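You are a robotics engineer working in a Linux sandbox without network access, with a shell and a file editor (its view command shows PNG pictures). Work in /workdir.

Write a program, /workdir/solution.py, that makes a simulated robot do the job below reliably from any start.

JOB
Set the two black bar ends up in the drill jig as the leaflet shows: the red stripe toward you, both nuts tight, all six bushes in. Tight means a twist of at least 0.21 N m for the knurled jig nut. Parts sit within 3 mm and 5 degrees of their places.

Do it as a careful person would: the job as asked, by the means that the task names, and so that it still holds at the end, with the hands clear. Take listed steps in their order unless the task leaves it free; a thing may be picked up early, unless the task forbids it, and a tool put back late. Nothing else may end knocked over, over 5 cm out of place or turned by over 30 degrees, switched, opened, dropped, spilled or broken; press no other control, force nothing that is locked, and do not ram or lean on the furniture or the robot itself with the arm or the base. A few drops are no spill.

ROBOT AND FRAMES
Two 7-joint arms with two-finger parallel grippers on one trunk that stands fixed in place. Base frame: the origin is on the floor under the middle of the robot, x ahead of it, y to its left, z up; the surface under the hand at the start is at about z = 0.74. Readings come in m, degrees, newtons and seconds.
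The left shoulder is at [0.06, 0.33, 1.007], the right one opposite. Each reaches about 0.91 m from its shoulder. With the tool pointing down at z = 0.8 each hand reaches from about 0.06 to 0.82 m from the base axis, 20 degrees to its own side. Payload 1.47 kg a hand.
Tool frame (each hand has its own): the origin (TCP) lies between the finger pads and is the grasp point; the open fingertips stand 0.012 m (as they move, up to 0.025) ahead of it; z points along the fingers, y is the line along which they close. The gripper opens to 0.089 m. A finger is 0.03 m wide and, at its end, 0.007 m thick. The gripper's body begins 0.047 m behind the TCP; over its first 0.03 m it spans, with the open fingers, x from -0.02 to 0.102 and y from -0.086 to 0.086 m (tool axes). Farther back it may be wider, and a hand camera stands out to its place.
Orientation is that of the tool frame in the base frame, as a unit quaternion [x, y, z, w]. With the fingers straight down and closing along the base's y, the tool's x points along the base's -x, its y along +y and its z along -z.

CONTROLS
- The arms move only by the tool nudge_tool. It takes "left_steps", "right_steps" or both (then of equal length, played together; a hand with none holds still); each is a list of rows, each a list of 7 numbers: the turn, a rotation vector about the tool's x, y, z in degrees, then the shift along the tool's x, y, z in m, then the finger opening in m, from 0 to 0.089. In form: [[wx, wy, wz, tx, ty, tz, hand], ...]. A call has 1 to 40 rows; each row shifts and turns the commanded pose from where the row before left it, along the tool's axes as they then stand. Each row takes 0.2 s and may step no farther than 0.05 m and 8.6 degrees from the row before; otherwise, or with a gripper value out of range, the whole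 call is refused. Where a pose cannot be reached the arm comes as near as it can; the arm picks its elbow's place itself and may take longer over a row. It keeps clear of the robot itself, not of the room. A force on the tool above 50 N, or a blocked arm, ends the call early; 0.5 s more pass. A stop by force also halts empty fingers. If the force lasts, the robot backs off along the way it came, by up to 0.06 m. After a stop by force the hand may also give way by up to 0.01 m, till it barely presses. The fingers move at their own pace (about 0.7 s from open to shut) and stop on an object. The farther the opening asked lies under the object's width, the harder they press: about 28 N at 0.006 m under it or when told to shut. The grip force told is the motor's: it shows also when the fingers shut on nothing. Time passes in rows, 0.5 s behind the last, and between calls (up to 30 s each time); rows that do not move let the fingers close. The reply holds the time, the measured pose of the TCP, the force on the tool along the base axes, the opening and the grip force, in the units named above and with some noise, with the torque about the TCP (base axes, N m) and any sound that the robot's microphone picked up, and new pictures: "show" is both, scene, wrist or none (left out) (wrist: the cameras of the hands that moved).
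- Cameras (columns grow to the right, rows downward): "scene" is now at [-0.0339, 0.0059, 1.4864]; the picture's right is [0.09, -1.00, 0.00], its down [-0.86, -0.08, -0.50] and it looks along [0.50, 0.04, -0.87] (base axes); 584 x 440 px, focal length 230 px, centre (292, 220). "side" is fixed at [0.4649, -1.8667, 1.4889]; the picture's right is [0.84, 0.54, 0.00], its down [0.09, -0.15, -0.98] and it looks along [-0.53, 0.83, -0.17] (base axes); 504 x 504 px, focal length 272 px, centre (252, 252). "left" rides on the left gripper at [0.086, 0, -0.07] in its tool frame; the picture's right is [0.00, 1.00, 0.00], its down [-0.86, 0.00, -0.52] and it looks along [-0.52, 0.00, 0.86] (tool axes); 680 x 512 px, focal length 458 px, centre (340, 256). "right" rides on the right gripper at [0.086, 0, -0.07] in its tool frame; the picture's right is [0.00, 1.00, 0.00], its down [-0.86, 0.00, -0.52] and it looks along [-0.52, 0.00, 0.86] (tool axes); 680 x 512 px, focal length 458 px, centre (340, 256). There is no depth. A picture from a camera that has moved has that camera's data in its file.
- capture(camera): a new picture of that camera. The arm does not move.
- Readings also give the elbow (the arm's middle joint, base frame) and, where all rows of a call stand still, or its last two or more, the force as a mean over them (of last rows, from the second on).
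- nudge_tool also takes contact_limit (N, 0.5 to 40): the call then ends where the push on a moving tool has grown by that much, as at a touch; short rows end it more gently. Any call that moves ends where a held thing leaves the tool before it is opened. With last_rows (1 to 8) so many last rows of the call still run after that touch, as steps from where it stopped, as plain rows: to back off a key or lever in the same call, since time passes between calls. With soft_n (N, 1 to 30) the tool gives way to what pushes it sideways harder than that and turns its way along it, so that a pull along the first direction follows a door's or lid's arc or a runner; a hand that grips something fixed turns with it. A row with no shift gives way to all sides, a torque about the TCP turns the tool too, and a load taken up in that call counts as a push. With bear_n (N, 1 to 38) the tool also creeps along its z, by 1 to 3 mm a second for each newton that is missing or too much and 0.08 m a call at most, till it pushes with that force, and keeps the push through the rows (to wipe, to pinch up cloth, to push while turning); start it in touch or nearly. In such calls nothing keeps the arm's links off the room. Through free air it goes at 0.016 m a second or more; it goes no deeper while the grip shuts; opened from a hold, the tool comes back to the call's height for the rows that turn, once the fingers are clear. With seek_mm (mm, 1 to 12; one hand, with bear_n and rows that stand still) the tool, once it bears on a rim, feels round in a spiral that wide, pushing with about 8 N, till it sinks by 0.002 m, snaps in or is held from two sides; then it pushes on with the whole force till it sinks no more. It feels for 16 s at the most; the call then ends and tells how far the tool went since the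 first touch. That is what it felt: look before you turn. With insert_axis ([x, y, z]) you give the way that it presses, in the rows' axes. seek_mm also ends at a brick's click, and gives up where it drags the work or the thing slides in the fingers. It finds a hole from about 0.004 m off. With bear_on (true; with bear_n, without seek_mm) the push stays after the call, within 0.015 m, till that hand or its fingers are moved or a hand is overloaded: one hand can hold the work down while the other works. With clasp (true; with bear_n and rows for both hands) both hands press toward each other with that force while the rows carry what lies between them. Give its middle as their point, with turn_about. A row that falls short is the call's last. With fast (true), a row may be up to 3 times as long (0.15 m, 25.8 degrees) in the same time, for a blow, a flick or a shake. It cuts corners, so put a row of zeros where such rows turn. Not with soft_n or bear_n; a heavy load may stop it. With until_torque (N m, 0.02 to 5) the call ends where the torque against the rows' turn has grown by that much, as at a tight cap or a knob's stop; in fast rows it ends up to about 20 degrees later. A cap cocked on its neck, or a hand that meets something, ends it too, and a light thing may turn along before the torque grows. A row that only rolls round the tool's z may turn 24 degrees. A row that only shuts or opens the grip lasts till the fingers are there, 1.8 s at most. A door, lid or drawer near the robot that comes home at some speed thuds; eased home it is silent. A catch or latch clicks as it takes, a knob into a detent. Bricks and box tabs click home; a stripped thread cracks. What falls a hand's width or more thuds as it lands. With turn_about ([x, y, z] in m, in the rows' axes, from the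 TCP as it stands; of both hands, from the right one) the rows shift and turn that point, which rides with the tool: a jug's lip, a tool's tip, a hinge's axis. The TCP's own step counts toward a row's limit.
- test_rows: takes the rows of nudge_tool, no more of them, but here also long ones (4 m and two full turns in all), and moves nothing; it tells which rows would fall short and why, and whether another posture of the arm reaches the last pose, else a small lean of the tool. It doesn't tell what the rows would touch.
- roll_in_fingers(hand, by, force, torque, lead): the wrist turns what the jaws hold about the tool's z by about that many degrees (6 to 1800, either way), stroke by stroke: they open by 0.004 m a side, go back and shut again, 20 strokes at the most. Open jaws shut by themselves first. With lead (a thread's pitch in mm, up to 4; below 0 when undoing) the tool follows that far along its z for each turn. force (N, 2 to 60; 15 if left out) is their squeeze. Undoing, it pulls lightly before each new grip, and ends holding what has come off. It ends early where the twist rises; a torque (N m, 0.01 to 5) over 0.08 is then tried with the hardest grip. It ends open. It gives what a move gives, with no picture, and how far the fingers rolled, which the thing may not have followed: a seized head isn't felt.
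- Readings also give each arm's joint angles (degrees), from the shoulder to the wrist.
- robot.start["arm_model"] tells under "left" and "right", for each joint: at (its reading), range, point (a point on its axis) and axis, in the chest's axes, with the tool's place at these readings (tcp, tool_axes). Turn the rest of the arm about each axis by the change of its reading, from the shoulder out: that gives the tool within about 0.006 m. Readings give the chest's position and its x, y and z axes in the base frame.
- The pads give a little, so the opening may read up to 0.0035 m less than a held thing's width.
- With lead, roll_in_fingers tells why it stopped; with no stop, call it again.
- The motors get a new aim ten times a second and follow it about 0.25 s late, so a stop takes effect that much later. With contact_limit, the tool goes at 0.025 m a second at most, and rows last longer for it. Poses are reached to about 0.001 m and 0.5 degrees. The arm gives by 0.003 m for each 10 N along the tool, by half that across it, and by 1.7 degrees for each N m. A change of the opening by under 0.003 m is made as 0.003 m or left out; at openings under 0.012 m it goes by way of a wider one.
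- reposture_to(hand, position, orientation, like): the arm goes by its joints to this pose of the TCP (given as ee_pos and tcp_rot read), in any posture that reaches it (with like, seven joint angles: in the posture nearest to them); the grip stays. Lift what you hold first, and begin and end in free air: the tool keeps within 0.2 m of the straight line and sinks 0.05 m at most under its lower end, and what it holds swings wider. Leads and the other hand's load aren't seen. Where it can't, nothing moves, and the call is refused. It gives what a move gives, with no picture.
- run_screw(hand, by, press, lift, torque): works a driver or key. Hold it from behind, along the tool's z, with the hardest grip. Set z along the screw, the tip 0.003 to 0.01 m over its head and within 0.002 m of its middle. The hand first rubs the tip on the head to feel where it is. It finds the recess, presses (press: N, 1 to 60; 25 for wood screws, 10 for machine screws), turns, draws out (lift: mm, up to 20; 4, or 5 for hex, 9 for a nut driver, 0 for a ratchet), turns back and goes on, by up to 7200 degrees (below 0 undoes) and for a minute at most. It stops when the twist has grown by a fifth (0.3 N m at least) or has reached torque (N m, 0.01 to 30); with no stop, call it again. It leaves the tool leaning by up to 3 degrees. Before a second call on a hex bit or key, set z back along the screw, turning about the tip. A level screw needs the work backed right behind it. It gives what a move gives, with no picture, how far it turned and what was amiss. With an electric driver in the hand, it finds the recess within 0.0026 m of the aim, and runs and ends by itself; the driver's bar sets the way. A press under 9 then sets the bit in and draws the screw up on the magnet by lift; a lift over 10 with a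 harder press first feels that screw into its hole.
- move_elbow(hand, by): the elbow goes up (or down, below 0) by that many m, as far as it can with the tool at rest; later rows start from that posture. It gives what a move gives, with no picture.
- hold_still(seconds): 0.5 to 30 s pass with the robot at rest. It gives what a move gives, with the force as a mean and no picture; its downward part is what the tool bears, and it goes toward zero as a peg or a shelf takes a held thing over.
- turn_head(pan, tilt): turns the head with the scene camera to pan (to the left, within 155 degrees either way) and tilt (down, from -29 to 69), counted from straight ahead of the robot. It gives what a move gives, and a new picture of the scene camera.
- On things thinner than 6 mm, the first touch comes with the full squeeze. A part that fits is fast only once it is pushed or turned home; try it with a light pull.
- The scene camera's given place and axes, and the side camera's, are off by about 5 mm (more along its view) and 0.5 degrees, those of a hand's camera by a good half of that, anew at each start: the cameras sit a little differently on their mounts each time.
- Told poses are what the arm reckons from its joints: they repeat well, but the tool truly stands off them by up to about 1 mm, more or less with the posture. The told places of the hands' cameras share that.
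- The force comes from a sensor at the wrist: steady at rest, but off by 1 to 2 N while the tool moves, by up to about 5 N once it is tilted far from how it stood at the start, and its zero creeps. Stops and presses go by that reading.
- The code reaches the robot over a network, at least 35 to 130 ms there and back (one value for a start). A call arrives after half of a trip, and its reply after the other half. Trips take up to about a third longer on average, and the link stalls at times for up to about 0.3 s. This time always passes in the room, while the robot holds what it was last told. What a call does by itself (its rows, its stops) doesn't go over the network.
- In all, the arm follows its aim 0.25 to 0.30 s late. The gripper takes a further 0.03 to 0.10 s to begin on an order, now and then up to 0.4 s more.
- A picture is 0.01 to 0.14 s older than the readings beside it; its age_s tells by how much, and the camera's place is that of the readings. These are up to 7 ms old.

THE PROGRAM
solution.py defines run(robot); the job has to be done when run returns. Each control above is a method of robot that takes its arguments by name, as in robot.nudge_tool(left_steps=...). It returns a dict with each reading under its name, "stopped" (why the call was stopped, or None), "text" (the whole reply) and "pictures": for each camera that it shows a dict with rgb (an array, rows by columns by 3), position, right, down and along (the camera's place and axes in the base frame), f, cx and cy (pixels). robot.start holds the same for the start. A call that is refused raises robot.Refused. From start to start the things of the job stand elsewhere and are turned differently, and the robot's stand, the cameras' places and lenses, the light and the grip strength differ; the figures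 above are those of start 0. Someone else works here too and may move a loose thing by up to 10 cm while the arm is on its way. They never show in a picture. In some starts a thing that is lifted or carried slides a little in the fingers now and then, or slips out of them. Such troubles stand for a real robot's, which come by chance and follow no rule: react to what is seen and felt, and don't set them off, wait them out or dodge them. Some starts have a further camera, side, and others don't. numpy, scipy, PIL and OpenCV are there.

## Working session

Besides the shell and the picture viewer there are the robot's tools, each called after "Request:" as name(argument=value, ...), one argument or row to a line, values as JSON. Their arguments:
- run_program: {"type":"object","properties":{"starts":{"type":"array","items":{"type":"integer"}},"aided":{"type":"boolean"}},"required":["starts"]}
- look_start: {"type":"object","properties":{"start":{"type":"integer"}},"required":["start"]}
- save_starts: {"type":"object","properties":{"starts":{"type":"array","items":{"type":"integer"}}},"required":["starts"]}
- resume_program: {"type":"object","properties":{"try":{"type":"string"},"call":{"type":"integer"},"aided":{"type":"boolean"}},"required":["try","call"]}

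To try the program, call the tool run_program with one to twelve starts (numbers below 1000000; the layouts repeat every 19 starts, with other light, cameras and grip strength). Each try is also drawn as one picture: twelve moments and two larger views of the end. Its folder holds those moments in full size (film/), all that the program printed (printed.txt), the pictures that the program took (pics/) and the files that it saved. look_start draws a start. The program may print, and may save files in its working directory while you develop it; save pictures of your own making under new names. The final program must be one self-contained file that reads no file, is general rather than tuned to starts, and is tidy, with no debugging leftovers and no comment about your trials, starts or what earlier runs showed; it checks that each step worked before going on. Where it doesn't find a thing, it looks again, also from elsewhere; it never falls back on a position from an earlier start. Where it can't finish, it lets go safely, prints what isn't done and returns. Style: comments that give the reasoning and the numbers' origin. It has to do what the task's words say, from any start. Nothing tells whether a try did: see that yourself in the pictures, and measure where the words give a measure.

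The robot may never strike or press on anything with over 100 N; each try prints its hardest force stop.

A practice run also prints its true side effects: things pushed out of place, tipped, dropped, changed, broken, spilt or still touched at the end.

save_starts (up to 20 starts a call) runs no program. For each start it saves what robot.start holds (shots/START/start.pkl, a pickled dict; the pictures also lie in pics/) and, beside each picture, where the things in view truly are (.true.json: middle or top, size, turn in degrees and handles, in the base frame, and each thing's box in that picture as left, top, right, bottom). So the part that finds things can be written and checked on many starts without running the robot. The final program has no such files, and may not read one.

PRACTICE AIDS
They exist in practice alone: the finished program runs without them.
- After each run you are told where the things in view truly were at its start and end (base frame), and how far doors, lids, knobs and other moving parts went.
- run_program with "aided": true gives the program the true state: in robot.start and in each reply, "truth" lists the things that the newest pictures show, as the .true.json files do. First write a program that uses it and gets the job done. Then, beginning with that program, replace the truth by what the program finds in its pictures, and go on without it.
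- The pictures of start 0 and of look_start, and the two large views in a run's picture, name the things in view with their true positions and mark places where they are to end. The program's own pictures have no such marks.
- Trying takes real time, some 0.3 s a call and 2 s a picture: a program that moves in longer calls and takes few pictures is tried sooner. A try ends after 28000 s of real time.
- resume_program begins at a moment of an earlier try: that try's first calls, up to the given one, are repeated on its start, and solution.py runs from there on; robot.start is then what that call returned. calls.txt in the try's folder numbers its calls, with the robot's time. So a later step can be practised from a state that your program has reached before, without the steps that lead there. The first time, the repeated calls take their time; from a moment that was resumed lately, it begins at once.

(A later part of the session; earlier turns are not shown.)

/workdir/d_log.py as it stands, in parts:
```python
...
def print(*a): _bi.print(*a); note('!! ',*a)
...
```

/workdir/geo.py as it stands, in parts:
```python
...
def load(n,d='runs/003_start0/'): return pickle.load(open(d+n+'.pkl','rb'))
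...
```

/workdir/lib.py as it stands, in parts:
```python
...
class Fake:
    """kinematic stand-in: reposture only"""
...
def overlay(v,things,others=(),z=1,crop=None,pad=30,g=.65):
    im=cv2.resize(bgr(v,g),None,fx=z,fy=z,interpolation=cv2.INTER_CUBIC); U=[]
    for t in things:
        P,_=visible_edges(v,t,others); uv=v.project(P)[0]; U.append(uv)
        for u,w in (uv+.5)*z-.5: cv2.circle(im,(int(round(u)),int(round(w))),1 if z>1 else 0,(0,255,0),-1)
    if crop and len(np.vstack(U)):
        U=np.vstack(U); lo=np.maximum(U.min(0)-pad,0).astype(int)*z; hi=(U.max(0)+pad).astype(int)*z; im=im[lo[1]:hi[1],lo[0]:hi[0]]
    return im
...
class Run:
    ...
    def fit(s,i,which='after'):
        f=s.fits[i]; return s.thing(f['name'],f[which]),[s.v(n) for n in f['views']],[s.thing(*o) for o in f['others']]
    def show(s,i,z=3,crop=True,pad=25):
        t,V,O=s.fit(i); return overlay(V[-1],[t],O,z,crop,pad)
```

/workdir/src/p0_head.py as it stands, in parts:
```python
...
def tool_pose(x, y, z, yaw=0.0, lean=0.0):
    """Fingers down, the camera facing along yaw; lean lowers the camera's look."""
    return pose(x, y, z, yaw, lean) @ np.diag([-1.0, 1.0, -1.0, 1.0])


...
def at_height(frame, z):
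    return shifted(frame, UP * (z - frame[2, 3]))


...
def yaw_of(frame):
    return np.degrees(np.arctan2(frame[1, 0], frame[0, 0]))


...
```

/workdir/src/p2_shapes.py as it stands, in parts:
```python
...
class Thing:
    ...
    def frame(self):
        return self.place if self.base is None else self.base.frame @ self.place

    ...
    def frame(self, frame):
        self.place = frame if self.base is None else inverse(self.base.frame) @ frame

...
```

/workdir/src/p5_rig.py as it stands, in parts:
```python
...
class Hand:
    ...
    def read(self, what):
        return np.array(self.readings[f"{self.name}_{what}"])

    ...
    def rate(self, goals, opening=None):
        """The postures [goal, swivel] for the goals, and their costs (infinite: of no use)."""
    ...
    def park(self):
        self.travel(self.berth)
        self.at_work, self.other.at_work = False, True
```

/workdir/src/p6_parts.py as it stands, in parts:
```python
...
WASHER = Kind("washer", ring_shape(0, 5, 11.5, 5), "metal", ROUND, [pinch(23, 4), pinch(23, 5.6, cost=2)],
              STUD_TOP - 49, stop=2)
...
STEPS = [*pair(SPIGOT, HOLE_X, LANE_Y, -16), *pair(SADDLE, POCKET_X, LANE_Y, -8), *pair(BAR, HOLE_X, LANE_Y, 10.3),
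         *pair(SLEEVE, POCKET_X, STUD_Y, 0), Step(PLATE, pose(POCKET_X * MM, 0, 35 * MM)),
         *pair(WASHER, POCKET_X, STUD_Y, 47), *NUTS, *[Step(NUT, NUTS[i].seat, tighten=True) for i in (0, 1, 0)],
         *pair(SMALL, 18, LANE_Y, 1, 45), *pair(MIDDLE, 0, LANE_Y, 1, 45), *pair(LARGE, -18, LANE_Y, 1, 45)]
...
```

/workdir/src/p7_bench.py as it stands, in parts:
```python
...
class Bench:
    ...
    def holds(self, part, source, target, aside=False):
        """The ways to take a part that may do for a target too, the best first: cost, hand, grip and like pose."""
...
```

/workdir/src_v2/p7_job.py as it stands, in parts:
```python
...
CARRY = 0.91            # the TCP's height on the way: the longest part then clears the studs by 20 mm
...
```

```bash
cd /workdir && sed -n 560,625p runs/015_start34/log.txt | cut -c1-260; echo; grep -n "left the tool" runs/01[45]*/log.txt | cut -c1-200; sed -n 265,272p runs/015_start34/calls.txt | cut -c1-400
```

```text
  f209 reach_for washer v[76] share 0.76 moved [-0.02  0.04  0.03 -0.    0.   -0.  ]
   c324 l nudge1  t611 [485.  171.  778.5] F [ 0.6  0.8 -0.2] w30.0 q3 -15  
   c325 l nudge5 {'contact_limit': 6} t612 [485.  170.9 766. ] F [ 0.7  0.7 -0.2] w30.0 q3 -15  
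   c326 l nudge2  t613 [485.  170.9 766.1] F [ 0.7  0.7 -0.1] w22.0 q3 -15  
   c327 l nudge5  t615 [484.7 171.8 783.5] F [ 0.7  0.9 -0.4] w22.0 q3 -15  
   c328 l nudge6  t617 [485.  171.2 909.5] F [ 0.6  0.9 -0.5] w22.0 q3 -16  
== insert
   c329 l repos  t618 [572.6 142.  910.1] F [ 0.6  0.4 -0.4] w22.0 q3 -18  
   c330 l nudge9 {'contact_limit': 6} t621 [572.6 142.  865.7] F [ 0.6  0.8 -0.2] w22.0 q3 -17  
   c331 l nudge1 {'show': 'wrist'} t622 [572.6 142.  866.2] F [ 0.6  0.8 -0.2] w22.0 q3 -17  
  f210 see_hold washer v[77] share 0.91 moved [ 0.07 -0.11  0.34  0.29  0.59  0.  ]
  f211 see_base jig v[77] share 0.65 moved [-0.51 -0.05 -0.33 -0.   -0.    0.01]
   c332 l nudge3  t623 [572.  142.2 858.7] F [ 0.5  0.8 -0.3] w22.0 q3 -16  
   c333 l nudge5 {'contact_limit': 12} t625 [571.8 142.7 850.4] F [ 0.8  0.7 -0.1] w22.0 q3 -16  
   mouth -5.87 [ 0.8  0.7 -0.1]
   c334 l nudge5 {'contact_limit': 12} t626 [571.5 142.5 837.7] F [ 0.9  0.6 -0.4] w22.0 q3 -16  
   c335 l nudge6 {'contact_limit': 12} t628 [572.4 142.2 833.3] F [-1.   1.4  5.1] w22.0 q3 -15  
   home -0.97 [-1.   1.4  5.1]
   c336 l nudge2  t630 [572.3 142.3 833.3] F [ 0.8  0.8 -0.3] w29.6 q3 -15  
   c337 l nudge6  t632 [571.4 142.1 855.7] F [ 0.7  0.7 -0.4] w29.6 q3 -16  
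   c338 l nudge1 {'show': 'wrist'} t632 [571.3 142.1 855.4] F [ 0.7  0.8 -0.4] w29.6 q3 -16  
  f212 confirm washer v[78] share 0.69 moved [-0.13  0.04  1.    0.71 -0.22 -0.  ]
  f213 confirm washer v[78] share 0.72 moved [-0.39  0.04 -1.63  0.71 -0.11 -0.  ]
  f214 confirm washer v[78] share 0.32 moved [ 0.02 -0.36 -0.38  1.22 -0.11  0.  ]
  f215 confirm washer v[78] share 0.20 moved [-0.02  0.57 -0.17 -0.31 -0.21 -0.  ]
  f216 confirm washer v[78] share 0.27 moved [ 0.21  0.67  0.66  0.47 -0.48 -0.  ]
   c339 l nudge3  t634 [571.4 142.6 909.5] F [ 0.7  0.9 -0.3] w29.6 q3 -16  
   seen 0.69 [-0.13  0.04  1.  ] [ 0.7 -0.2 -0. ]
== carry_out put in the right washer
   state 339
== reach_for washer[ 339.  -108.9  771. ]
   c340 l nudge2  t636 [571.6 142.6 909.7] F [ 0.8  1.  -0.3] w29.6 q3 -16  
   c341 l repos  t638 [ 339.1 -108.7  910.1] F [ 0.7  0.9 -0.3] w29.6 q3 -17  
   c342 l nudge6 {'contact_limit': 6} t641 [ 338.7 -108.8  885.7] F [ 0.8  0.7 -0.3] w29.6 q3 -16  
   c343 l nudge1 {'show': 'wrist'} t641 [ 338.8 -108.8  885.7] F [ 0.9  0.6 -0.4] w29.6 q3 -16  
  f217 reach_for washer v[79] share 0.79 moved [ 0.2  -1.32  0.22  0.    0.   -0.  ]
  f218 reach_for washer v[79] share 0.79 moved [-0.01 -0.    0.08  0.   -0.   -0.  ]
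   c344 l nudge16 {'contact_limit': 6} t645 [ 340.5 -110.   808.8] F [ 0.6  0.7 -0.1] w29.6 q3 -14  
   c345 l nudge1 {'show': 'wrist'} t646 [ 340.3 -109.7  808.4] F [ 0.7  0.7 -0.1] w29.6 q3 -14  
  f219 reach_for washer v[79, 80] share 0.80 moved [-0.06  0.02 -0.32  0.   -0.   -0.  ]
  f220 reach_for washer v[80] share 0.82 moved [ 0.04  0.   -0.08 -0.    0.    0.  ]
   c346 l nudge1  t647 [ 340.3 -109.8  808.5] F [ 0.6  0.5 -0.1] w29.6 q3 -14  
   c347 l nudge5 {'contact_limit': 6} t649 [ 340.6 -110.3  794.3] F [0.6 0.8 0. ] w29.6 q3 -14  
   c348 l nudge2  t650 [ 340.6 -110.3  794.5] F [0.7 0.8 0. ] w22.0 q3 -14  
   c349 l nudge5  t651 [ 340.5 -110.   813.1] F [ 0.7  0.6 -0.6] w22.0 q3 -14  
   c350 l nudge4  t653 [ 340.  -110.   909.5] F [ 0.6  0.7 -0.5] w22.0 q3 -14  
== insert
   c351 l repos  t654 [567.8 -25.2 911.3] F [ 0.7  0.4 -0.5] w14.8 q3 -20 STOP stopped (left hand): the held thing left the tool; the commanded pose is now the measured one {'heard': 'thud', 'stopped (left hand)': 'the held thing left the tool; the commanded p
!!  Trying to put in the right washer: the washer has left the fingers.
== free_hand
   c352 l nudge2  t656 [566.8 -25.5 911. ] F [ 0.6  0.8 -0.1] w21.6 q3 -20  
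== survey
   c353 l nudge2  t657 [566.8 -25.5 911. ] F [ 0.6  0.8 -0.2] w88.4 q3 -20  
   c354 l repos  t660 [ 470.3  297.8 1080.3] F [0.4 0.7 0.2] w88.4 q3 37  
   c355 l nudge1 {'show': 'wrist'} t661 [ 470.5  297.9 1080.4] F [0.5 0.7 0.2] w88.4 q3 36  
   c356 l repos  t663 [ 470.2   79.1 1080.6] F [ 0.   1.1 -0.1] w88.4 q3 60  
   c357 l nudge1 {'show': 'wrist'} t664 [ 469.9   80.1 1079.9] F [0.5 1.  0. ] w88.4 q3 60  
   c358 l repos  t668 [ 469.8  -50.7 1080.7] F [ 1.1  0.6 -0.6] w88.4 q3 -0  
   c359 l nudge1 {'show': 'wrist'} t669 [ 469.8  -50.7 1080.4] F [ 1.2  0.7 -0.5] w88.4 q3 -0  
   c360 l repos  t671 [ 470.2  200.5 1080.5] F [ 1.   0.5 -0.6] w88.4 q3 0  
   c361 l nudge1 {'show': 'wrist'} t672 [ 470.   200.  1080.7] F [ 0.9  0.4 -0.5] w88.4 q3 -0  
  f221 find_block block v[81, 82, 83, 84] share 0.86 moved [ 0.92  0.    0.44  0.    0.   -0.61]
   stock [('nut', [700, -40, 740]), ('nut', [628, -202, 740]), ('washer', [567, -190, 739])]
== move_aside washer[ 566.8 -190.4  738.7]
!!  Trying to put in the right washer: no hand can take the washer.
== free_hand

runs/014_start21/log.txt:111:   c71 l repos  t149 [511.9 277.2 917.2] F [-0.1 -2.4 -0.9] w23.1 q3 -0 STOP stopped (left hand): the held thing left the tool; the commanded pose is now the measured one 
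runs/014_start27/log.txt:463:   c256 l nudge2  t501 [357.6 346.4 800. ] F [0.  0.5 0. ] w15.8 q3 -1 STOP stopped in row 2 (left hand): the held thing left the tool; the commanded pose is now the measu
runs/014_start30/log.txt:153:   c91 l nudge5  t180 [679.1  89.3 910.7] F [-0.2  0.3  0.4] w22.4 q3 -20 STOP stopped in row 5 (left hand): the held thing left the tool; the commanded pose is now the me
runs/015_start34/log.txt:486:   c269 l repos  t489 [492.  180.9 946.7] F [ 0.7  0.3 -2.9] w16.4 q3 -10 STOP stopped (left hand): the held thing left the tool; the commanded pose is now the measured on
runs/015_start34/log.txt:521:   c294 l nudge2  t543 [488.5 175.1 769.5] F [0.7 0.9 0.6] w16.4 q3 -30 STOP stopped in row 2 (left hand): the held thing left the tool; the commanded pose is now the meas
runs/015_start34/log.txt:607:   c351 l repos  t654 [567.8 -25.2 911.3] F [ 0.7  0.4 -0.5] w14.8 q3 -20 STOP stopped (left hand): the held thing left the tool; the commanded pose is now the measured on
265 482.3 s nudge_tool
266 483.5 s nudge_tool
267 485.1 s nudge_tool
268 486.5 s nudge_tool
269 488.8 s reposture_to
270 490.0 s nudge_tool
271 491.3 s nudge_tool
272 496.9 s reposture_to
```

```bash
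cd /workdir && for s in 31 32 33 35 36 37 38 39 40; do echo "--- $s"; awk '/carry_out put in the left washer/{f=1} /carry_out put in the left nut/{f=0} f' runs/015_start$s/log.txt | grep -E "see_hold|nudge2  .* w2[0-4]|seen|mouth|home|gave" | cut -c1-150; done
```

```text
--- 31
   c244 l nudge2  t437 [301.4 389.4 795.1] F [-0.8  0.4 -0.2] w22.9 q3 2  
  f163 see_hold washer v[49] share 0.94 moved [ 0.07  0.14  0.17  0.03 -0.38 -0.01]
   mouth -4.7 [-0.6  0.5 -0.2]
   home -1.3 [-0.6  1.   3.3]
   seen 0.91 [0.09 0.04 0.69] [-0.2 -0.6  0. ]
   c269 l nudge2  t478 [298.  -22.3 794.3] F [-0.7  0.3  0. ] w22.0 q3 4  
  f170 see_hold washer v[53] share 0.87 moved [-0.19  0.28 -0.54  0.02  0.19  0.01]
   mouth -4.87 [-0.9  0.3 -0.3]
   home 0.23 [-2.4  2.   6.5]
   seen 0.81 [0.07 0.16 1.06] [-0.5 -0.2 -0. ]
--- 32
   c264 r nudge2  t478 [315.4 274.  795.7] F [-0.1 -0.4  0. ] w22.8 q3 1  
  f193 see_hold washer v[56] share 0.88 moved [ 0.14  0.65  0.39  0.02 -0.2  -0.02]
   mouth -4.82 [ 0.  -0.2 -0.3]
   home -1.62 [-0.4 -0.5  2.6]
   seen 0.83 [-0.44 -0.66  1.34] [ 0.1 -0.3 -0. ]
   c286 r nudge2  t512 [ 283.1 -134.9  794.7] F [ 0.1 -0.5  0.1] w22.8 q3 2  
  f201 see_hold washer v[60] share 0.89 moved [-0.02  0.44  0.02 -0.    0.28 -0.01]
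   mouth -4.55 [-0.2 -0.2  0.1]
   home -0.75 [-0.2 -1.5  4.8]
   seen 0.82 [-0.1  -0.09  0.67] [-0.5  0.   0. ]
--- 33
--- 35
   c305 l nudge2  t583 [353.3 308.7 795. ] F [-0.3 -0.1 -0.1] w22.1 q3 50  
  f254 see_hold washer v[63] share 0.81 moved [ 0.14  0.24 -0.07  0.01  0.24  0.  ]
   mouth -5.46 [-0.3  0.  -0.4]
   home -0.66 [-2.9  1.1  5.5]
   seen 0.8 [-0.23  0.01  0.65] [-0.2  0.1  0. ]
   c328 l nudge2  t621 [ 355.4 -101.1  795. ] F [-0.3  0.2  0. ] w22.8 q3 -13  
  f262 see_hold washer v[67] share 0.82 moved [-0.02  0.4   0.31  0.02  0.04  0.01]
   mouth -5.87 [-0.2 -0.1 -0.4]
   home -0.87 [-2.2  1.2  4.5]
   seen 0.74 [-0.2  -0.22  0.95] [-0.  -0.1  0. ]
--- 36
   c259 l nudge2  t472 [299.7 285.8 795. ] F [ 0.3 -0.4  0.3] w21.8 q3 3  
  f151 see_hold washer v[52] share 0.94 moved [ 0.01  0.06  0.18 -0.01 -0.04  0.  ]
   mouth -4.62 [0.4 0.  0.1]
   home -0.62 [-2.1  0.7  6.5]
   seen 0.86 [-0.23  0.11  0.8 ] [-0.1 -0.7 -0. ]
   c281 l nudge2  t511 [ 283.8 -123.8  795.2] F [0.2 0.  0.4] w22.9 q3 2  
  f158 see_hold washer v[56] share 0.91 moved [-0.13 -0.13  0.06 -0.07  0.18 -0.01]
   mouth -5.47 [-0.1  0.1  0.2]
   home -0.77 [-1.7  1.   5.9]
   seen 0.82 [0.22 0.17 1.02] [-0.3 -0.3 -0. ]
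--- 37
   c268 l nudge2  t509 [288.5 309.8 795.1] F [-0.4  0.   0. ] w22.0 q3 3  
  f186 see_hold washer v[58] share 0.97 moved [-0.06 -0.13 -0.16  0.04  0.12 -0.01]
   mouth -4.46 [-0.4 -0.3 -0.3]
   home -1.46 [-1.7 -0.2  3.9]
   seen 0.88 [0.13 0.01 0.72] [-0.3 -0.8  0. ]
   c290 l nudge2  t547 [286.8 -98.4 794.9] F [-0.5  0.2 -0.1] w22.0 q3 3  
  f193 see_hold washer v[62] share 0.94 moved [-0.03 -0.25 -0.14 -0.08 -0.2   0.02]
   mouth -4.83 [-0.9  0.   0. ]
   home -1.03 [-1.8  0.3  3.5]
   seen 0.87 [0.04 0.2  0.72] [-0.2 -0.7  0. ]
--- 38
   c247 r nudge2  t458 [242.2 230.7 795. ] F [0.1 0.  0.2] w21.9 q3 -0  
  f163 see_hold washer v[53] share 0.79 moved [-0.09 -0.13 -0.23 -0.02  0.06  0.  ]
  f164 see_hold washer v[53] share 0.36 moved [-0.31 -0.12 -1.62 -0.08  0.21  0.  ]
  f165 see_hold washer v[53] share 0.42 moved [-0.25 -0.06 -0.63 -0.02  2.29  0.  ]
  f166 see_hold washer v[53] share 0.78 moved [ 0.29 -0.13  2.35 -0.03  0.55  0.  ]
  f167 see_hold washer v[53] share 0.78 moved [ 0.22 -0.13 -0.6  -0.02 -4.91  0.01]
  f168 see_hold washer v[53] share 0.37 moved [-0.28 -0.25  0.28  0.    5.56  0.02]
  f169 see_hold washer v[53] share 0.34 moved [-0.1  -0.1   0.25  0.    1.01  0.01]
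  f170 see_hold washer v[53] share 0.56 moved [ 0.2  -0.16  1.79 -0.08 -0.72  0.02]
  f171 see_hold washer v[53] share 0.65 moved [-0.44 -0.09  0.12  0.05  3.59  0.01]
  f172 see_hold washer v[53] share 0.37 moved [-0.11  0.   -1.49  0.01 -2.65  0.  ]
  f173 see_hold washer v[53] share 0.37 moved [-0.38 -0.04 -1.27 -0.01  2.57 -0.  ]
  f174 see_hold washer v[53] share 0.62 moved [-0.08 -0.1   2.68  0.02  1.35  0.01]
  f175 see_hold washer v[53] share 0.74 moved [ 0.52 -0.13 -1.02  0.01 -9.6  -0.  ]
  f176 see_hold washer v[53] share 0.41 moved [-0.08 -0.2   0.43  0.01  0.85  0.01]
  f177 see_hold washer v[53] share 0.35 moved [ 0.28 -0.1   0.59  0.04 -3.37 -0.  ]
  f178 see_hold washer v[53] share 0.36 moved [-0.13 -0.55  0.64 -0.08  0.4   0.01]
  f179 see_hold washer v[53] share 0.56 moved [-0.42 -0.06 -0.26  0.02  3.06  0.01]
  f180 see_hold washer v[53] share 0.38 moved [ 0.03 -0.3  -0.96 -0.   -2.66 -0.01]
  f181 see_hold washer v[53] share 0.25 moved [-0.05 -0.12 -0.51  0.03 -0.56  0.  ]
  f182 see_hold washer v[53] share 0.55 moved [ 0.35 -0.12  1.32 -0.03 -0.48 -0.  ]
   mouth -4.82 [0.2 0.1 0. ]
   home -0.72 [ 0.4 -0.3  4. ]
   seen 0.72 [-0.23  0.13  0.44] [0.5 0.1 0. ]
   c269 r nudge2  t496 [ 263.3 -178.8  795.5] F [-0.1  0.   0. ] w21.9 q3 1  
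  f193 see_hold washer v[57] share 0.85 moved [-0.04  0.12  0.29  0.    0.29  0.  ]
   mouth -5.78 [ 0.   0.  -0.2]
   home -1.48 [-0.8 -1.   3.8]
   seen 0.83 [ 0.02 -0.33  0.92] [ 0.4 -0.2  0. ]
--- 39
   c237 l nudge2  t413 [272.  329.2 796.5] F [ 0.2  0.4 -0.2] w22.9 q3 30  
  f141 see_hold washer v[49] share 0.93 moved [ 0.04 -0.01 -0.27 -0.01 -0.3  -0.  ]
   mouth -4.9 [ 0.2  0.7 -0.4]
   home -1.3 [-0.2  2.   4. ]
   seen 0.89 [-0.02  0.23  0.79] [ 0.  -0.4  0. ]
   c262 l nudge2  t453 [230.6 -78.2 795.1] F [ 0.1  0.1 -0.1] w22.9 q3 26  
  f148 see_hold washer v[53] share 0.87 moved [-0.04 -0.09  0.15 -0.12  0.06  0.01]
   mouth -5.06 [ 0.1  0.5 -0.4]
   home -0.76 [-1.   1.4  3.9]
   seen 0.85 [-0.06  0.63  0.96] [-0.5 -0.6 -0. ]
--- 40
   c230 l nudge2  t433 [336.5 418.5 795.1] F [ 0.1  0.  -0.2] w22.8 q3 -1  
  f173 see_hold washer v[49] share 0.86 moved [ 0.   -0.17 -0.35 -0.03  0.2   0.01]
   mouth -6.21 [ 0.  -0.2 -0.4]
   home -1.21 [-0.7 -0.4  4.6]
   seen 0.83 [-0.26  0.13  0.8 ] [-0.2 -0.2 -0. ]
   c254 l nudge2  t473 [341.7   9.  796. ] F [ 0.3 -0.1 -0.4] w22.0 q3 2  
  f180 see_hold washer v[53] share 0.78 moved [ 0.15 -0.13  0.5   0.04  0.09 -0.01]
  f181 see_hold washer v[53] share 0.75 moved [-0.15 -0.16 -2.15  0.05 -0.15 -0.01]
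  f182 see_hold washer v[53] share 0.25 moved [ 0.14 -0.1  -0.17 -0.   -0.21 -0.01]
  f183 see_hold washer v[53] share 0.24 moved [ 0.28  0.16  2.41 -0.05  1.13  0.01]
  f184 see_hold washer v[53] share 0.73 moved [ 0.38 -0.12  0.26  0.03 -5.18 -0.01]
  f185 see_hold washer v[53] share 0.73 moved [ 0.18 -0.16 -2.16  0.05 -5.68 -0.02]
  f186 see_hold washer v[53] share 0.31 moved [ 0.38 -0.1   0.42 -0.05 -2.58  0.01]
  f187 see_hold washer v[53] share 0.35 moved [-0.12 -0.01  0.96 -0.    6.04 -0.  ]
  f188 see_hold washer v[53] share 0.73 moved [-0.05 -0.15  0.56  0.05  3.97 -0.  ]
  f189 see_hold washer v[53] share 0.64 moved [-0.51 -0.18 -1.97  0.04  1.11 -0.01]
  f190 see_hold washer v[53] share 0.26 moved [-0.15 -0.1  -0.24  0.04  1.46 -0.01]
  f191 see_hold washer v[53] share 0.30 moved [-0.06  0.24 -1.2   0.01 -1.14  0.01]
  f192 see_hold washer v[53] share 0.75 moved [  0.71  -0.12  -0.13  -0.   -10.23  -0.01]
  f193 see_hold washer v[53] share 0.34 moved [-0.06  0.2   0.73  0.01  1.63 -0.  ]
  f194 see_hold washer v[53] share 0.30 moved [-0.31  0.   -0.63  0.03  2.71 -0.01]
  f195 see_hold washer v[53] share 0.33 moved [ 0.03  0.    0.97  0.05  2.87 -0.02]
  f196 see_hold washer v[53] share 0.60 moved [-0.23 -0.18  0.82  0.    4.37 -0.02]
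  f197 see_hold washer v[53] share 0.33 moved [ 0.42  0.04 -0.25  0.02 -3.07  0.02]
  f198 see_hold washer v[53] share 0.23 moved [-0.12 -0.12  0.19  0.06  0.38  0.  ]
  f199 see_hold washer v[53] share 0.23 moved [ 0.33  0.13  0.96 -0.03 -0.84 -0.01]
   mouth -6.18 [ 0.5  0.  -0.6]
   home -1.58 [-1.4  0.8  4.6]
   seen 0.83 [ 0.04 -0.25  1.04] [ 0.1 -0.  -0. ]
```

```bash
cd /workdir && for s in 36 32 38; do echo "--- $s"; grep -B9 -m1 "nut isn't where" runs/015_start$s/log.txt | cut -c1-170; grep "stock" runs/015_start$s/log.txt | sed -n '1,3p' | cut -c1-420; done; echo; grep -E "reach_for nut" runs/015_start36/log.txt | cut -c1-150
```

```text
--- 36
   c317 l repos  t576 [629.8 144.1 910.2] F [0.3 0.  0.2] w36.3 q3 20  
   c318 l nudge10 {'contact_limit': 6} t579 [629.9 143.6 860.8] F [ 0.2 -0.2  0.2] w36.3 q3 20  
   c319 l nudge1 {'show': 'wrist'} t580 [629.9 143.6 861.3] F [ 0.2 -0.3  0.3] w36.3 q3 20  
  f191 reach_for nut v[62] share 0.94 moved [ 0.81  0.01 -0.01  0.    0.   -0.  ]
  f192 reach_for nut v[62] share 0.94 moved [ 0. -0. -0.  0.  0.  0.]
   c320 l nudge15 {'contact_limit': 6} t584 [631.5 143.5 789.2] F [0.3 0.1 0.2] w36.3 q3 18  
   c321 l nudge1 {'show': 'wrist'} t584 [631.4 143.6 789.3] F [0.1 0.2 0.5] w36.3 q3 18  
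  f193 reach_for nut v[62, 63] share 0.91 moved [ 0.01  0.   -0.01  0.    0.   -0.  ]
  f194 reach_for nut v[63] share 0.00 moved [-0.  0.  0.  0. -0. -0.]
!!  Trying to put in the right nut: the nut isn't where it was.
   stock [('bridge plate', [364, 151, 740]), ('bar end', [428, -62, 740]), ('bar end', [507, 359, 740]), ('sleeve', [363, -87, 739]), ('sleeve', [516, 254, 740]), ('saddle', [534, -7, 739]), ('saddle', [387, 384, 740]), ('nut', [522, 473, 740]), ('nut', [630, 144, 740])]
   stock [('nut', [630, 144, 740])]
   stock [('nut', [630, 144, 741])]
--- 32
   c301 r repos  t537 [639.9 -40.1 909.9] F [-0.7 -0.3  0. ] w36.0 q3 0  
   c302 r nudge10 {'contact_limit': 6} t540 [639.6 -40.1 860.7] F [ 0.1 -0.1  0. ] w36.0 q3 1  
   c303 r nudge1 {'show': 'wrist'} t541 [639.7 -40.1 861.2] F [-0.1 -0.4 -0.1] w36.0 q3 1  
  f204 reach_for nut v[62] share 0.84 moved [-0.7  -1.28  0.1  -0.   -0.   -0.  ]
  f205 reach_for nut v[62] share 0.83 moved [-0.01 -0.    0.03 -0.   -0.   -0.  ]
   c304 r nudge15 {'contact_limit': 6} t544 [639.2 -41.  789.1] F [ 0.2 -0.2 -0.4] w36.0 q3 1  
   c305 r nudge1 {'show': 'wrist'} t545 [639.2 -40.8 789.4] F [ 0.  -0.3 -0.6] w36.0 q3 1  
  f206 reach_for nut v[62, 63] share 0.45 moved [ 0.02  0.03 -0.05 -0.   -0.   -0.  ]
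  f207 reach_for nut v[63] share 0.07 moved [ 0.01  0.15 -0.03 -0.   -0.   -0.  ]
!!  Trying to put in the left nut: the nut isn't where it was.
   stock [('bridge plate', [398, -8, 740]), ('bar end', [495, 377, 740]), ('bar end', [406, -216, 740]), ('sleeve', [630, -196, 740]), ('sleeve', [553, 263, 740]), ('saddle', [455, 207, 740]), ('saddle', [615, -81, 740]), ('nut', [505, -106, 740]), ('nut', [625, 76, 741])]
   stock [('nut', [504, -106, 740]), ('nut', [592, -105, 740])]
   stock []
--- 38
   c285 l repos  t524 [333.8 416.9 910.2] F [0.4 0.1 0.5] w36.7 q3 -0  
   c286 l nudge10 {'contact_limit': 6} t526 [332.9 417.  860.8] F [0.1 0.  0.9] w36.7 q3 -1  
   c287 l nudge1 {'show': 'wrist'} t527 [333.  417.1 861.1] F [0.  0.1 0.8] w36.7 q3 -1  
  f196 reach_for nut v[59] share 0.76 moved [ 0.68 -0.39  0.   -0.    0.   -0.  ]
  f197 reach_for nut v[59] share 0.74 moved [ 0. -0.  0. -0. -0.  0.]
   c288 l nudge15 {'contact_limit': 6} t531 [333.4 417.2 788.4] F [0.3 0.1 0.8] w36.7 q3 -1  
   c289 l nudge1 {'show': 'wrist'} t532 [333.4 417.2 788.5] F [0.2 0.  0.6] w36.7 q3 -1  
  f198 reach_for nut v[59, 60] share 0.57 moved [-0.05  0.01  0.03  0.   -0.    0.  ]
  f199 reach_for nut v[60] share 0.44 moved [ 0.11 -0.03 -0.03  0.    0.    0.  ]
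!!  Trying to put in the left nut: the nut isn't where it was.
   stock [('bridge plate', [351, 139, 740]), ('bar end', [527, 332, 740]), ('bar end', [369, -116, 740]), ('sleeve', [294, 276, 740]), ('sleeve', [520, 269, 740]), ('saddle', [509, -49, 740]), ('saddle', [569, 57, 740]), ('nut', [337, -192, 740]), ('nut', [333, 417, 740])]
   stock [('nut', [333, 417, 739]), ('nut', [337, -192, 740])]
   stock []

== reach_for nut[521.5 473.  739.9]
  f161 reach_for nut v[58] share 0.78 moved [-1.72 -0.54 -0.03  0.    0.   -0.  ]
  f162 reach_for nut v[58] share 0.78 moved [ 0.    0.   -0.01  0.   -0.    0.  ]
  f163 reach_for nut v[58, 59] share 0.65 moved [-0.06 -0.01 -0.24  0.    0.    0.  ]
  f164 reach_for nut v[59] share 0.55 moved [-0.07  0.02  0.03 -0.   -0.    0.  ]
== reach_for nut[629.5 144.  739.9]
  f191 reach_for nut v[62] share 0.94 moved [ 0.81  0.01 -0.01  0.    0.   -0.  ]
  f192 reach_for nut v[62] share 0.94 moved [ 0. -0. -0.  0.  0.  0.]
  f193 reach_for nut v[62, 63] share 0.91 moved [ 0.01  0.   -0.01  0.    0.   -0.  ]
  f194 reach_for nut v[63] share 0.00 moved [-0.  0.  0.  0. -0. -0.]
== reach_for nut[629.9 144.  740.1]
  f200 reach_for nut v[68] share 0.85 moved [ 0.2   0.16  0.01  0.    0.   -0.  ]
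  f201 reach_for nut v[68] share 0.85 moved [-0. -0.  0. -0.  0.  0.]
  f202 reach_for nut v[68, 69] share 0.85 moved [-0.01 -0.    0.01  0.    0.    0.  ]
  f203 reach_for nut v[69] share 0.00 moved [ 0.  0.  0. -0. -0.  0.]
== reach_for nut[630.  144.4 740.6]
  f217 reach_for nut v[80] share 0.94 moved [-0.52 -0.15  0.16  0.1   2.03  0.04]
  f218 reach_for nut v[80] share 0.94 moved [-0.   -0.    0.01 -0.   -0.   -0.  ]
  f219 reach_for nut v[80, 81] share 0.94 moved [-0.2   0.01  0.06  0.01  0.86  0.  ]
  f220 reach_for nut v[81] share 0.00 moved [-0. -0.  0.  0.  0.  0.]
== reach_for nut[630.1 144.6 740.6]
  f232 reach_for nut v[93] share 0.97 moved [-0.59 -0.16  0.19  0.38  1.29  0.04]
  f233 reach_for nut v[93] share 0.97 moved [-0.    0.    0.01  0.    0.    0.  ]
  f234 reach_for nut v[93, 94] share 0.94 moved [-0.16  0.05  0.09  0.21  0.56  0.  ]
  f235 reach_for nut v[94] share 0.00 moved [0. 0. 0. 0. 0. 0.]
== reach_for nut[630.  144.5 740.6]
  f250 reach_for nut v[102] share 0.94 moved [-0.63 -0.18  0.09  0.11  1.92  0.05]
  f251 reach_for nut v[102] share 0.94 moved [-0.  0.  0.  0.  0.  0.]
  f252 reach_for nut v[102, 103] share 0.97 moved [-0.18  0.    0.05  0.01  0.85  0.  ]
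  f253 reach_for nut v[103] share 0.00 moved [ 0.  0. -0.  0. -0.  0.]
== reach_for nut[629.8 144.6 740.7]
  f268 reach_for nut v[111] share 0.94 moved [-0.35 -0.4   0.14  0.08  2.04  0.04]
  f269 reach_for nut v[111] share 0.94 moved [-0.  0.  0. -0.  0. -0.]
  f270 reach_for nut v[111, 112] share 0.97 moved [-0.18  0.01  0.03  0.03  0.87  0.  ]
  f271 reach_for nut v[112] share 0.00 moved [ 0.  0.  0.  0. -0.  0.]
== reach_for nut[630.  144.3 740.8]
  f285 reach_for nut v[123] share 0.97 moved [-0.25  0.03  0.05  0.12  1.49  0.03]
  f286 reach_for nut v[123] share 0.97 moved [-0.   -0.02  0.    0.    0.    0.  ]
  f287 reach_for nut v[123, 124] share 0.94 moved [-0.21  0.01  0.13 -0.25  0.79  0.  ]
  f288 reach_for nut v[124] share 0.00 moved [ 0. -0.  0. -0. -0.  0.]
```

```bash
cd /workdir && for s in 31 32 33 34 35 36 37 38 39 40; do echo "--- $s"; grep -E "^  f[0-9]+ reach_for" runs/015_start$s/log.txt | awk '{printf "%s:%s ", substr($3,1,3), $(NF>0?(index($0,"share")?0:0):0)?"":""} {for(i=1;i<=NF;i++) if($i=="share") printf "%s ", $(i+1)} NR%4==0{printf "| "}' | sed -E 's/([a-z]{3}): ([0-9.]+) [a-z]{3}: ([0-9.]+) [a-z]{3}: ([0-9.]+) [a-z]{3}: ([0-9.]+)/\1 \3 \5/g' | cut -c1-400; echo; done
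```

```text
--- 31
spi 0.86 0.80 | spi 0.87 0.91 | sad 0.96 0.98 | sad 0.96 0.84 | bar 0.82 0.80 | bar 0.91 0.76 | sle 0.97 0.82 | sle 0.97 0.92 | bri 0.96 0.87 | was 0.88 0.96 | was 0.94 0.79 | nut 0.81 0.75 | nut 0.79 0.64 | 

--- 32
spi 0.85 0.84 | spi 0.85 0.92 | sad 0.98 0.89 | sad 0.98 0.82 | nut 0.77 0.66 | bar 0.85 0.81 | bar 0.78 0.76 | sle 0.95 0.88 | sle 0.80 0.80 | bri 0.96 0.85 | was 0.93 0.96 | was 0.92 0.89 | nut 0.83 0.07 | nut 0.81 0.75 | nut 0.77 0.71 | 

--- 33
spi 0.72 0.69 | spi 0.77 0.76 | sad 0.99 0.84 | sad 0.97 0.80 | bar 0.84 0.79 | bar 0.84 0.78 | sle 0.84 0.87 | sle 0.98 0.97 | bri 0.96 0.86 | 

--- 34
spi 0.82 0.71 | spi 0.85 0.85 | sad 0.96 0.94 | sad 0.88 0.77 | nut 0.80 0.61 | bar 0.73 0.69 | bar 0.76 0.72 | sle 0.91 0.91 | sle 0.76 0.82 | bri 0.95 0.94 | was 0.89 0.96 | was 0.80 0.66 | was 0.71 0.76 | was 0.79 0.82 | 

--- 35
spi 0.82 0.73 | spi 0.81 0.83 | sad 0.98 0.02 | sad 0.79 0.85 | sad 0.85 0.85 | sad 0.96 0.88 | sad 0.85 0.81 | bar 0.78 0.78 | bar 0.72 0.63 | sle 0.95 0.98 | sle 0.71 0.85 | bri 0.92 0.93 | was 0.83 0.81 | was 0.87 0.83 | nut 0.71 0.57 | nut 0.76 0.65 | 

--- 36
spi 0.89 0.90 | spi 0.85 0.83 | sad 0.98 0.91 | sad 1.00 0.78 | sad 0.97 0.80 | bar 0.81 0.77 | bar 0.78 0.78 | sle 0.88 0.88 | sle 0.90 0.83 | bri 0.96 0.87 | was 0.94 0.94 | was 0.88 0.79 | nut 0.78 0.55 | nut 0.94 0.00 | nut 0.85 0.00 | nut 0.94 0.00 | nut 0.97 0.00 | nut 0.94 0.00 | nut 0.94 0.00 | nut 0.97 0.00 | 

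--- 37
spi 0.83 0.82 | spi 0.86 0.90 | sad 1.00 0.10 | sad 0.99 0.83 | sad 0.96 0.91 | nut 0.81 0.67 | bar 0.87 0.78 | bar 0.88 0.89 | sle 0.76 0.83 | sle 0.83 0.82 | bri 0.96 0.91 | was 0.88 0.95 | was 0.76 0.80 | nut 0.87 0.77 | nut 0.86 0.82 | 

--- 38
spi 0.83 0.76 | spi 0.83 0.82 | sad 0.94 0.83 | sad 0.90 0.87 | bar 0.82 0.82 | bar 0.70 0.63 | sle 0.74 0.85 | sle 0.95 0.95 | bri 0.96 0.86 | was 0.63 0.78 | was 0.69 0.70 | nut 0.74 0.44 | nut 0.79 0.61 | nut 0.75 0.62 | 

--- 39
spi 0.85 0.83 | spi 0.85 0.90 | sad 0.96 0.96 | sad 0.99 0.71 | bar 0.80 0.78 | bar 0.82 0.76 | sle 0.76 0.83 | sle 0.98 0.96 | bri 0.96 0.89 | was 0.99 0.81 | was 0.82 0.88 | nut 0.83 0.75 | nut 0.84 0.60 | 

--- 40
spi 0.84 0.82 | spi 0.88 0.91 | sad 0.98 0.85 | sad 0.93 0.80 | bar 0.87 0.87 | bar 0.74 0.69 | sle 0.74 0.82 | sle 0.82 0.80 | bri 0.96 0.87 | was 0.84 0.85 | was 0.93 0.78 | nut 0.77 0.58 | nut 0.80 0.58 | 
```

```bash
cd /workdir && export OPENBLAS_NUM_THREADS=1 && cat mont.py && cat > t11.py <<'E'
from lib import *
ims=[]
R=Run('015_start36'); t,V,O=R.fit(193); ims+= [overlay(V[0],[t],O,1),overlay(V[1],[t],O,1)]; ims.append(R.show(164,z=4))
R=Run('015_start38'); ims.append(R.show(197,z=5)); ims.append(R.show(199,z=4))
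R=Run('015_start32'); t,V,O=R.fit(206); ims+= [overlay(V[1],[t],O,1)]
ims=[cv2.resize(i,(640,int(640*i.shape[0]/i.shape[1]))) for i in ims]
H=max(i.shape[0] for i in ims); ims=[np.pad(i,((0,H-i.shape[0]),(0,0),(0,0))) for i in ims]
cv2.imwrite('v/a.png',np.vstack([np.hstack(ims[:3]),np.hstack(ims[3:])]))
E
python3 t11.py
```

```text
import sys, cv2, numpy as np
def mont(files,out,cols=3,scale=1.0,crop=None):
    ims=[]
    for f in files:
        im=cv2.imread(f) if isinstance(f,str) else f
        if crop: im=im[crop[1]:crop[3],crop[0]:crop[2]]
        im=cv2.resize(im,None,fx=scale,fy=scale,interpolation=cv2.INTER_CUBIC if scale>1 else cv2.INTER_AREA)
        if isinstance(f,str): cv2.putText(im,f[-28:],(3,12),0,0.4,(0,255,255),1)
        ims.append(im)
    h=max(i.shape[0] for i in ims); w=max(i.shape[1] for i in ims)
    rows=(len(ims)+cols-1)//cols
    M=np.zeros((rows*h,cols*w,3),np.uint8)
    for k,i in enumerate(ims):
        M[k//cols*h:k//cols*h+i.shape[0],k%cols*w:k%cols*w+i.shape[1]]=i
    cv2.imwrite(out,M)
if __name__=='__main__':
    mont(sys.argv[4:],sys.argv[1],int(sys.argv[2]),float(sys.argv[3]))
```

View /workdir/v/a.png

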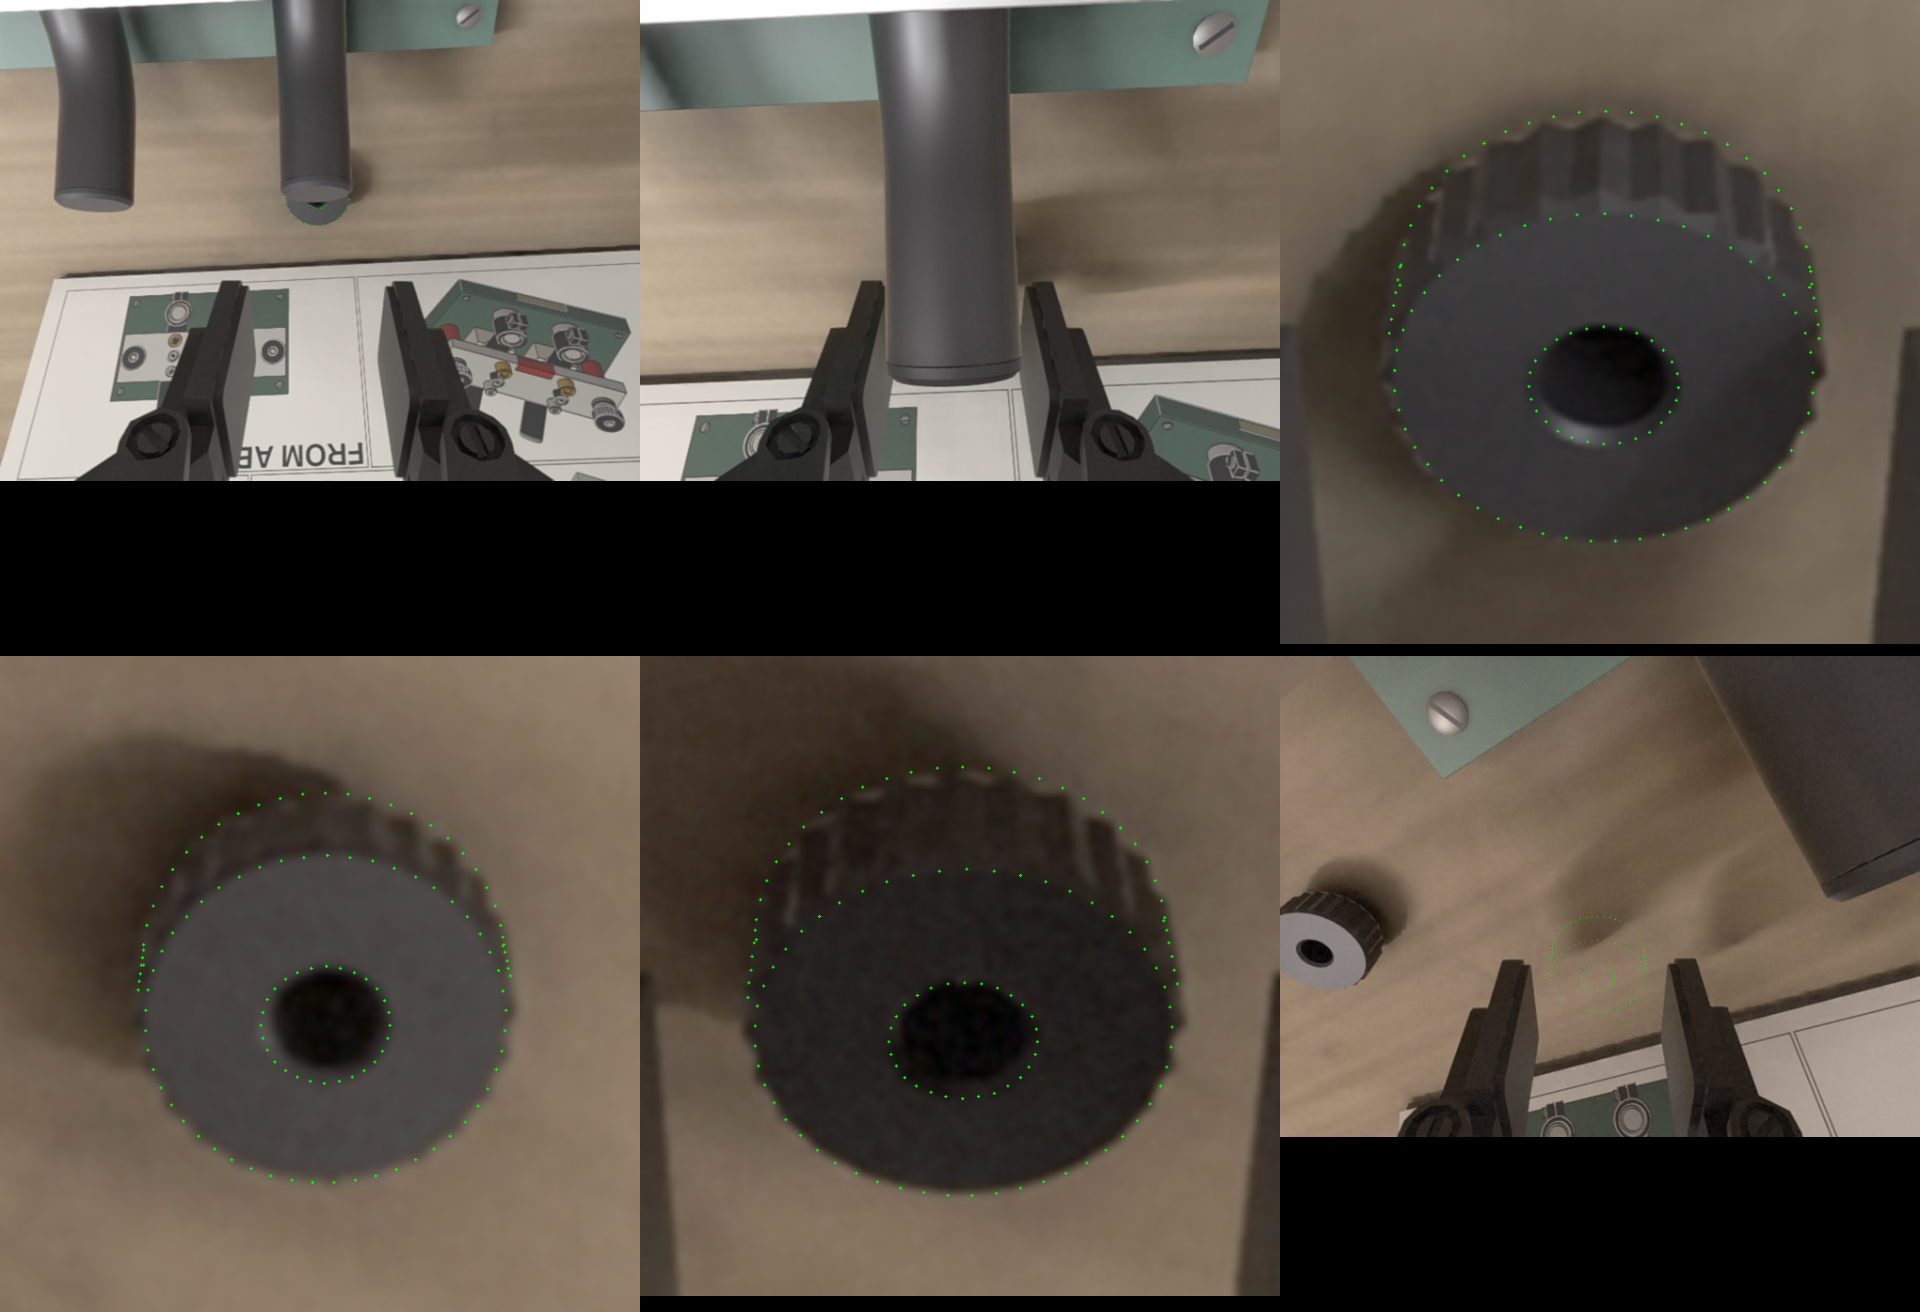

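```bash
cd /workdir && export OPENBLAS_NUM_THREADS=1 && awk '/carry_out put in the left washer/{f=1} f' runs/015_start33/log.txt | cut -c1-200 | head -14; cat >> lib.py <<'E'
import io,zlib,__main__
def load_state(d,call,robot=None):
    f=glob.glob(f'/workdir/runs/{d}*/state_{call}.z')[0]; i=int(f.split('start')[1].split('/')[0].split('_')[0])%19; robot=robot or Fake(i)
    G={k:v for k,v in globals().items() if isinstance(v,(Kind,Shape,type))}
    G.update({'step%d'%i:s for i,s in enumerate(STEPS)}); G.update({'shape '+s.kind.name:s.kind.shape for s in STEPS}); G['robot']=robot
    class U(pickle.Unpickler):
        def persistent_load(s,k): return G[k]
    job=U(io.BytesIO(zlib.decompress(open(f,'rb').read()))).load(); robot.state={k:v for k,v in job.left.readings.items() if k!='pictures'}
    return job
E
ls runs/015_start33/*.z; cat > t11.py <<'E'
from lib import *
import glob
c=max(int(f.split('_')[-1][:-2]) for f in glob.glob('runs/015_start33/state_*.z'))
job=load_state('015_start33',c); print(job.todo[0], job.hand.name)
p=max((p for p in job.parts if p.kind is WASHER),key=lambda p:p.frame[1,3]); print(p.frame[:3,3])
for h in job.holds(p,p.frame,job.jig.frame@STEPS[9].seat): print(h[0],h[1].name,h[2].cost,yaw_of(h[3]))
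job.left.park(); R=job.right; print(np.degrees(job.left.angles),np.degrees(job.left.parked))
for yaw in range(0,360,30):
    t=tool_pose(*p.frame[:2,3],CARRY,yaw); t2=at_height(t,.795)
    for H in (job.left,R):
        a,c=H.rate([t,t2],.03); print(H.name,yaw,c.max(0).round(1),end='  ')
    print()
E
python3 t11.py
```

```text
== carry_out put in the left washer
   state 240
== reach_for washer[242.2 341.  770. ]
   c241 l repos  t422 [ 299.6  300.1 1300.1] F [-0.9 -0.1 -0.4] w62.7 q3 0  
   c242 r nudge2  t423 [ 299.6 -420.2 1149.7] F [-0.3  0.   0.1] w28.8 q3 1  
!!  Trying to put in the left washer: the right arm finds no clear way to [0.24 0.34 0.91].
== free_hand
   c243 r nudge2  t425 [ 299.6 -420.2 1149.7] F [-0.3 -0.1  0.2] w36.0 q3 1  
== survey
   c244 r repos  t426 [ 299.6 -420.2 1149.7] F [-0.2  0.   0.1] w36.0 q3 1  
   c245 l nudge2  t427 [ 299.9  299.9 1300.1] F [-0.6 -0.1 -0.6] w88.8 q3 0  
   c246 l repos  t430 [ 470.2  406.1 1079.9] F [-0.8 -0.2 -0.3] w88.8 q3 -1  
   c247 l nudge1 {'show': 'wrist'} t431 [ 470.2  405.9 1080.3] F [-0.7 -0.2 -0.4] w88.8 q3 -1  
   c248 l repos  t432 [ 469.8   79.  1080. ] F [-0.7  0.   0. ] w88.8 q3 4  
runs/015_start33/state_123.z
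runs/015_start33/state_148.z
runs/015_start33/state_170.z
runs/015_start33/state_192.z
runs/015_start33/state_215.z
runs/015_start33/state_240.z
runs/015_start33/state_52.z
runs/015_start33/state_75.z
runs/015_start33/state_99.z
put in the left washer left
[0.2422 0.341  0.77  ]
6.439010765787196 right 0 -119.84612685947668
8.251101921913085 right 2 -119.84612685947668
[  7.0949 -25.3871   0.      82.1277  -0.0043 123.2496   7.0903] [[  7.0949 -25.3871   0.      82.1277  -0.0043 123.2496   7.0903]]
left 0 [inf inf inf inf inf inf inf inf inf]  right 0 [inf inf inf inf inf inf inf inf inf]  
left 30 [inf inf inf inf inf inf inf inf inf]  right 30 [inf inf inf inf inf inf inf inf inf]  
left 60 [inf inf inf inf inf inf inf inf inf]  right 60 [5.2 2.8 inf 2.3 inf 2.3 inf 2.4 inf]  
left 90 [inf inf inf inf inf inf inf inf inf]  right 90 [5.2 inf inf inf inf inf inf inf inf]  
left 120 [inf inf inf inf inf inf inf inf inf]  right 120 [3.6 2.2 inf 2.3 inf 2.7 inf 3.1 inf]  
left 150 [inf inf inf inf inf inf inf inf inf]  right 150 [3.5 2.3 inf 2.5 inf 2.6 inf 2.8 inf]  
left 180 [inf inf inf inf inf inf inf inf inf]  right 180 [3.6 3.8 inf 4.  inf 4.1 inf 4.3 inf]  
left 210 [inf inf inf inf inf inf inf inf inf]  right 210 [3.5 2.7 inf 2.9 inf 3.1 inf 3.2 inf]  
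left 240 [inf inf inf inf inf inf inf inf inf]  right 240 [3.5 2.  inf 1.9 inf 2.1 inf 2.3 inf]  
left 270 [inf inf inf inf inf inf inf inf inf]  right 270 [3.5 2.  inf 2.  inf 2.1 inf 2.3 inf]  
left 300 [inf inf inf inf inf inf inf inf inf]  right 300 [3.5 2.  inf 1.9 inf 2.1 inf 2.3 inf]  
left 330 [inf inf inf inf inf inf inf inf inf]  right 330 [inf inf inf inf inf inf inf inf inf]  
```

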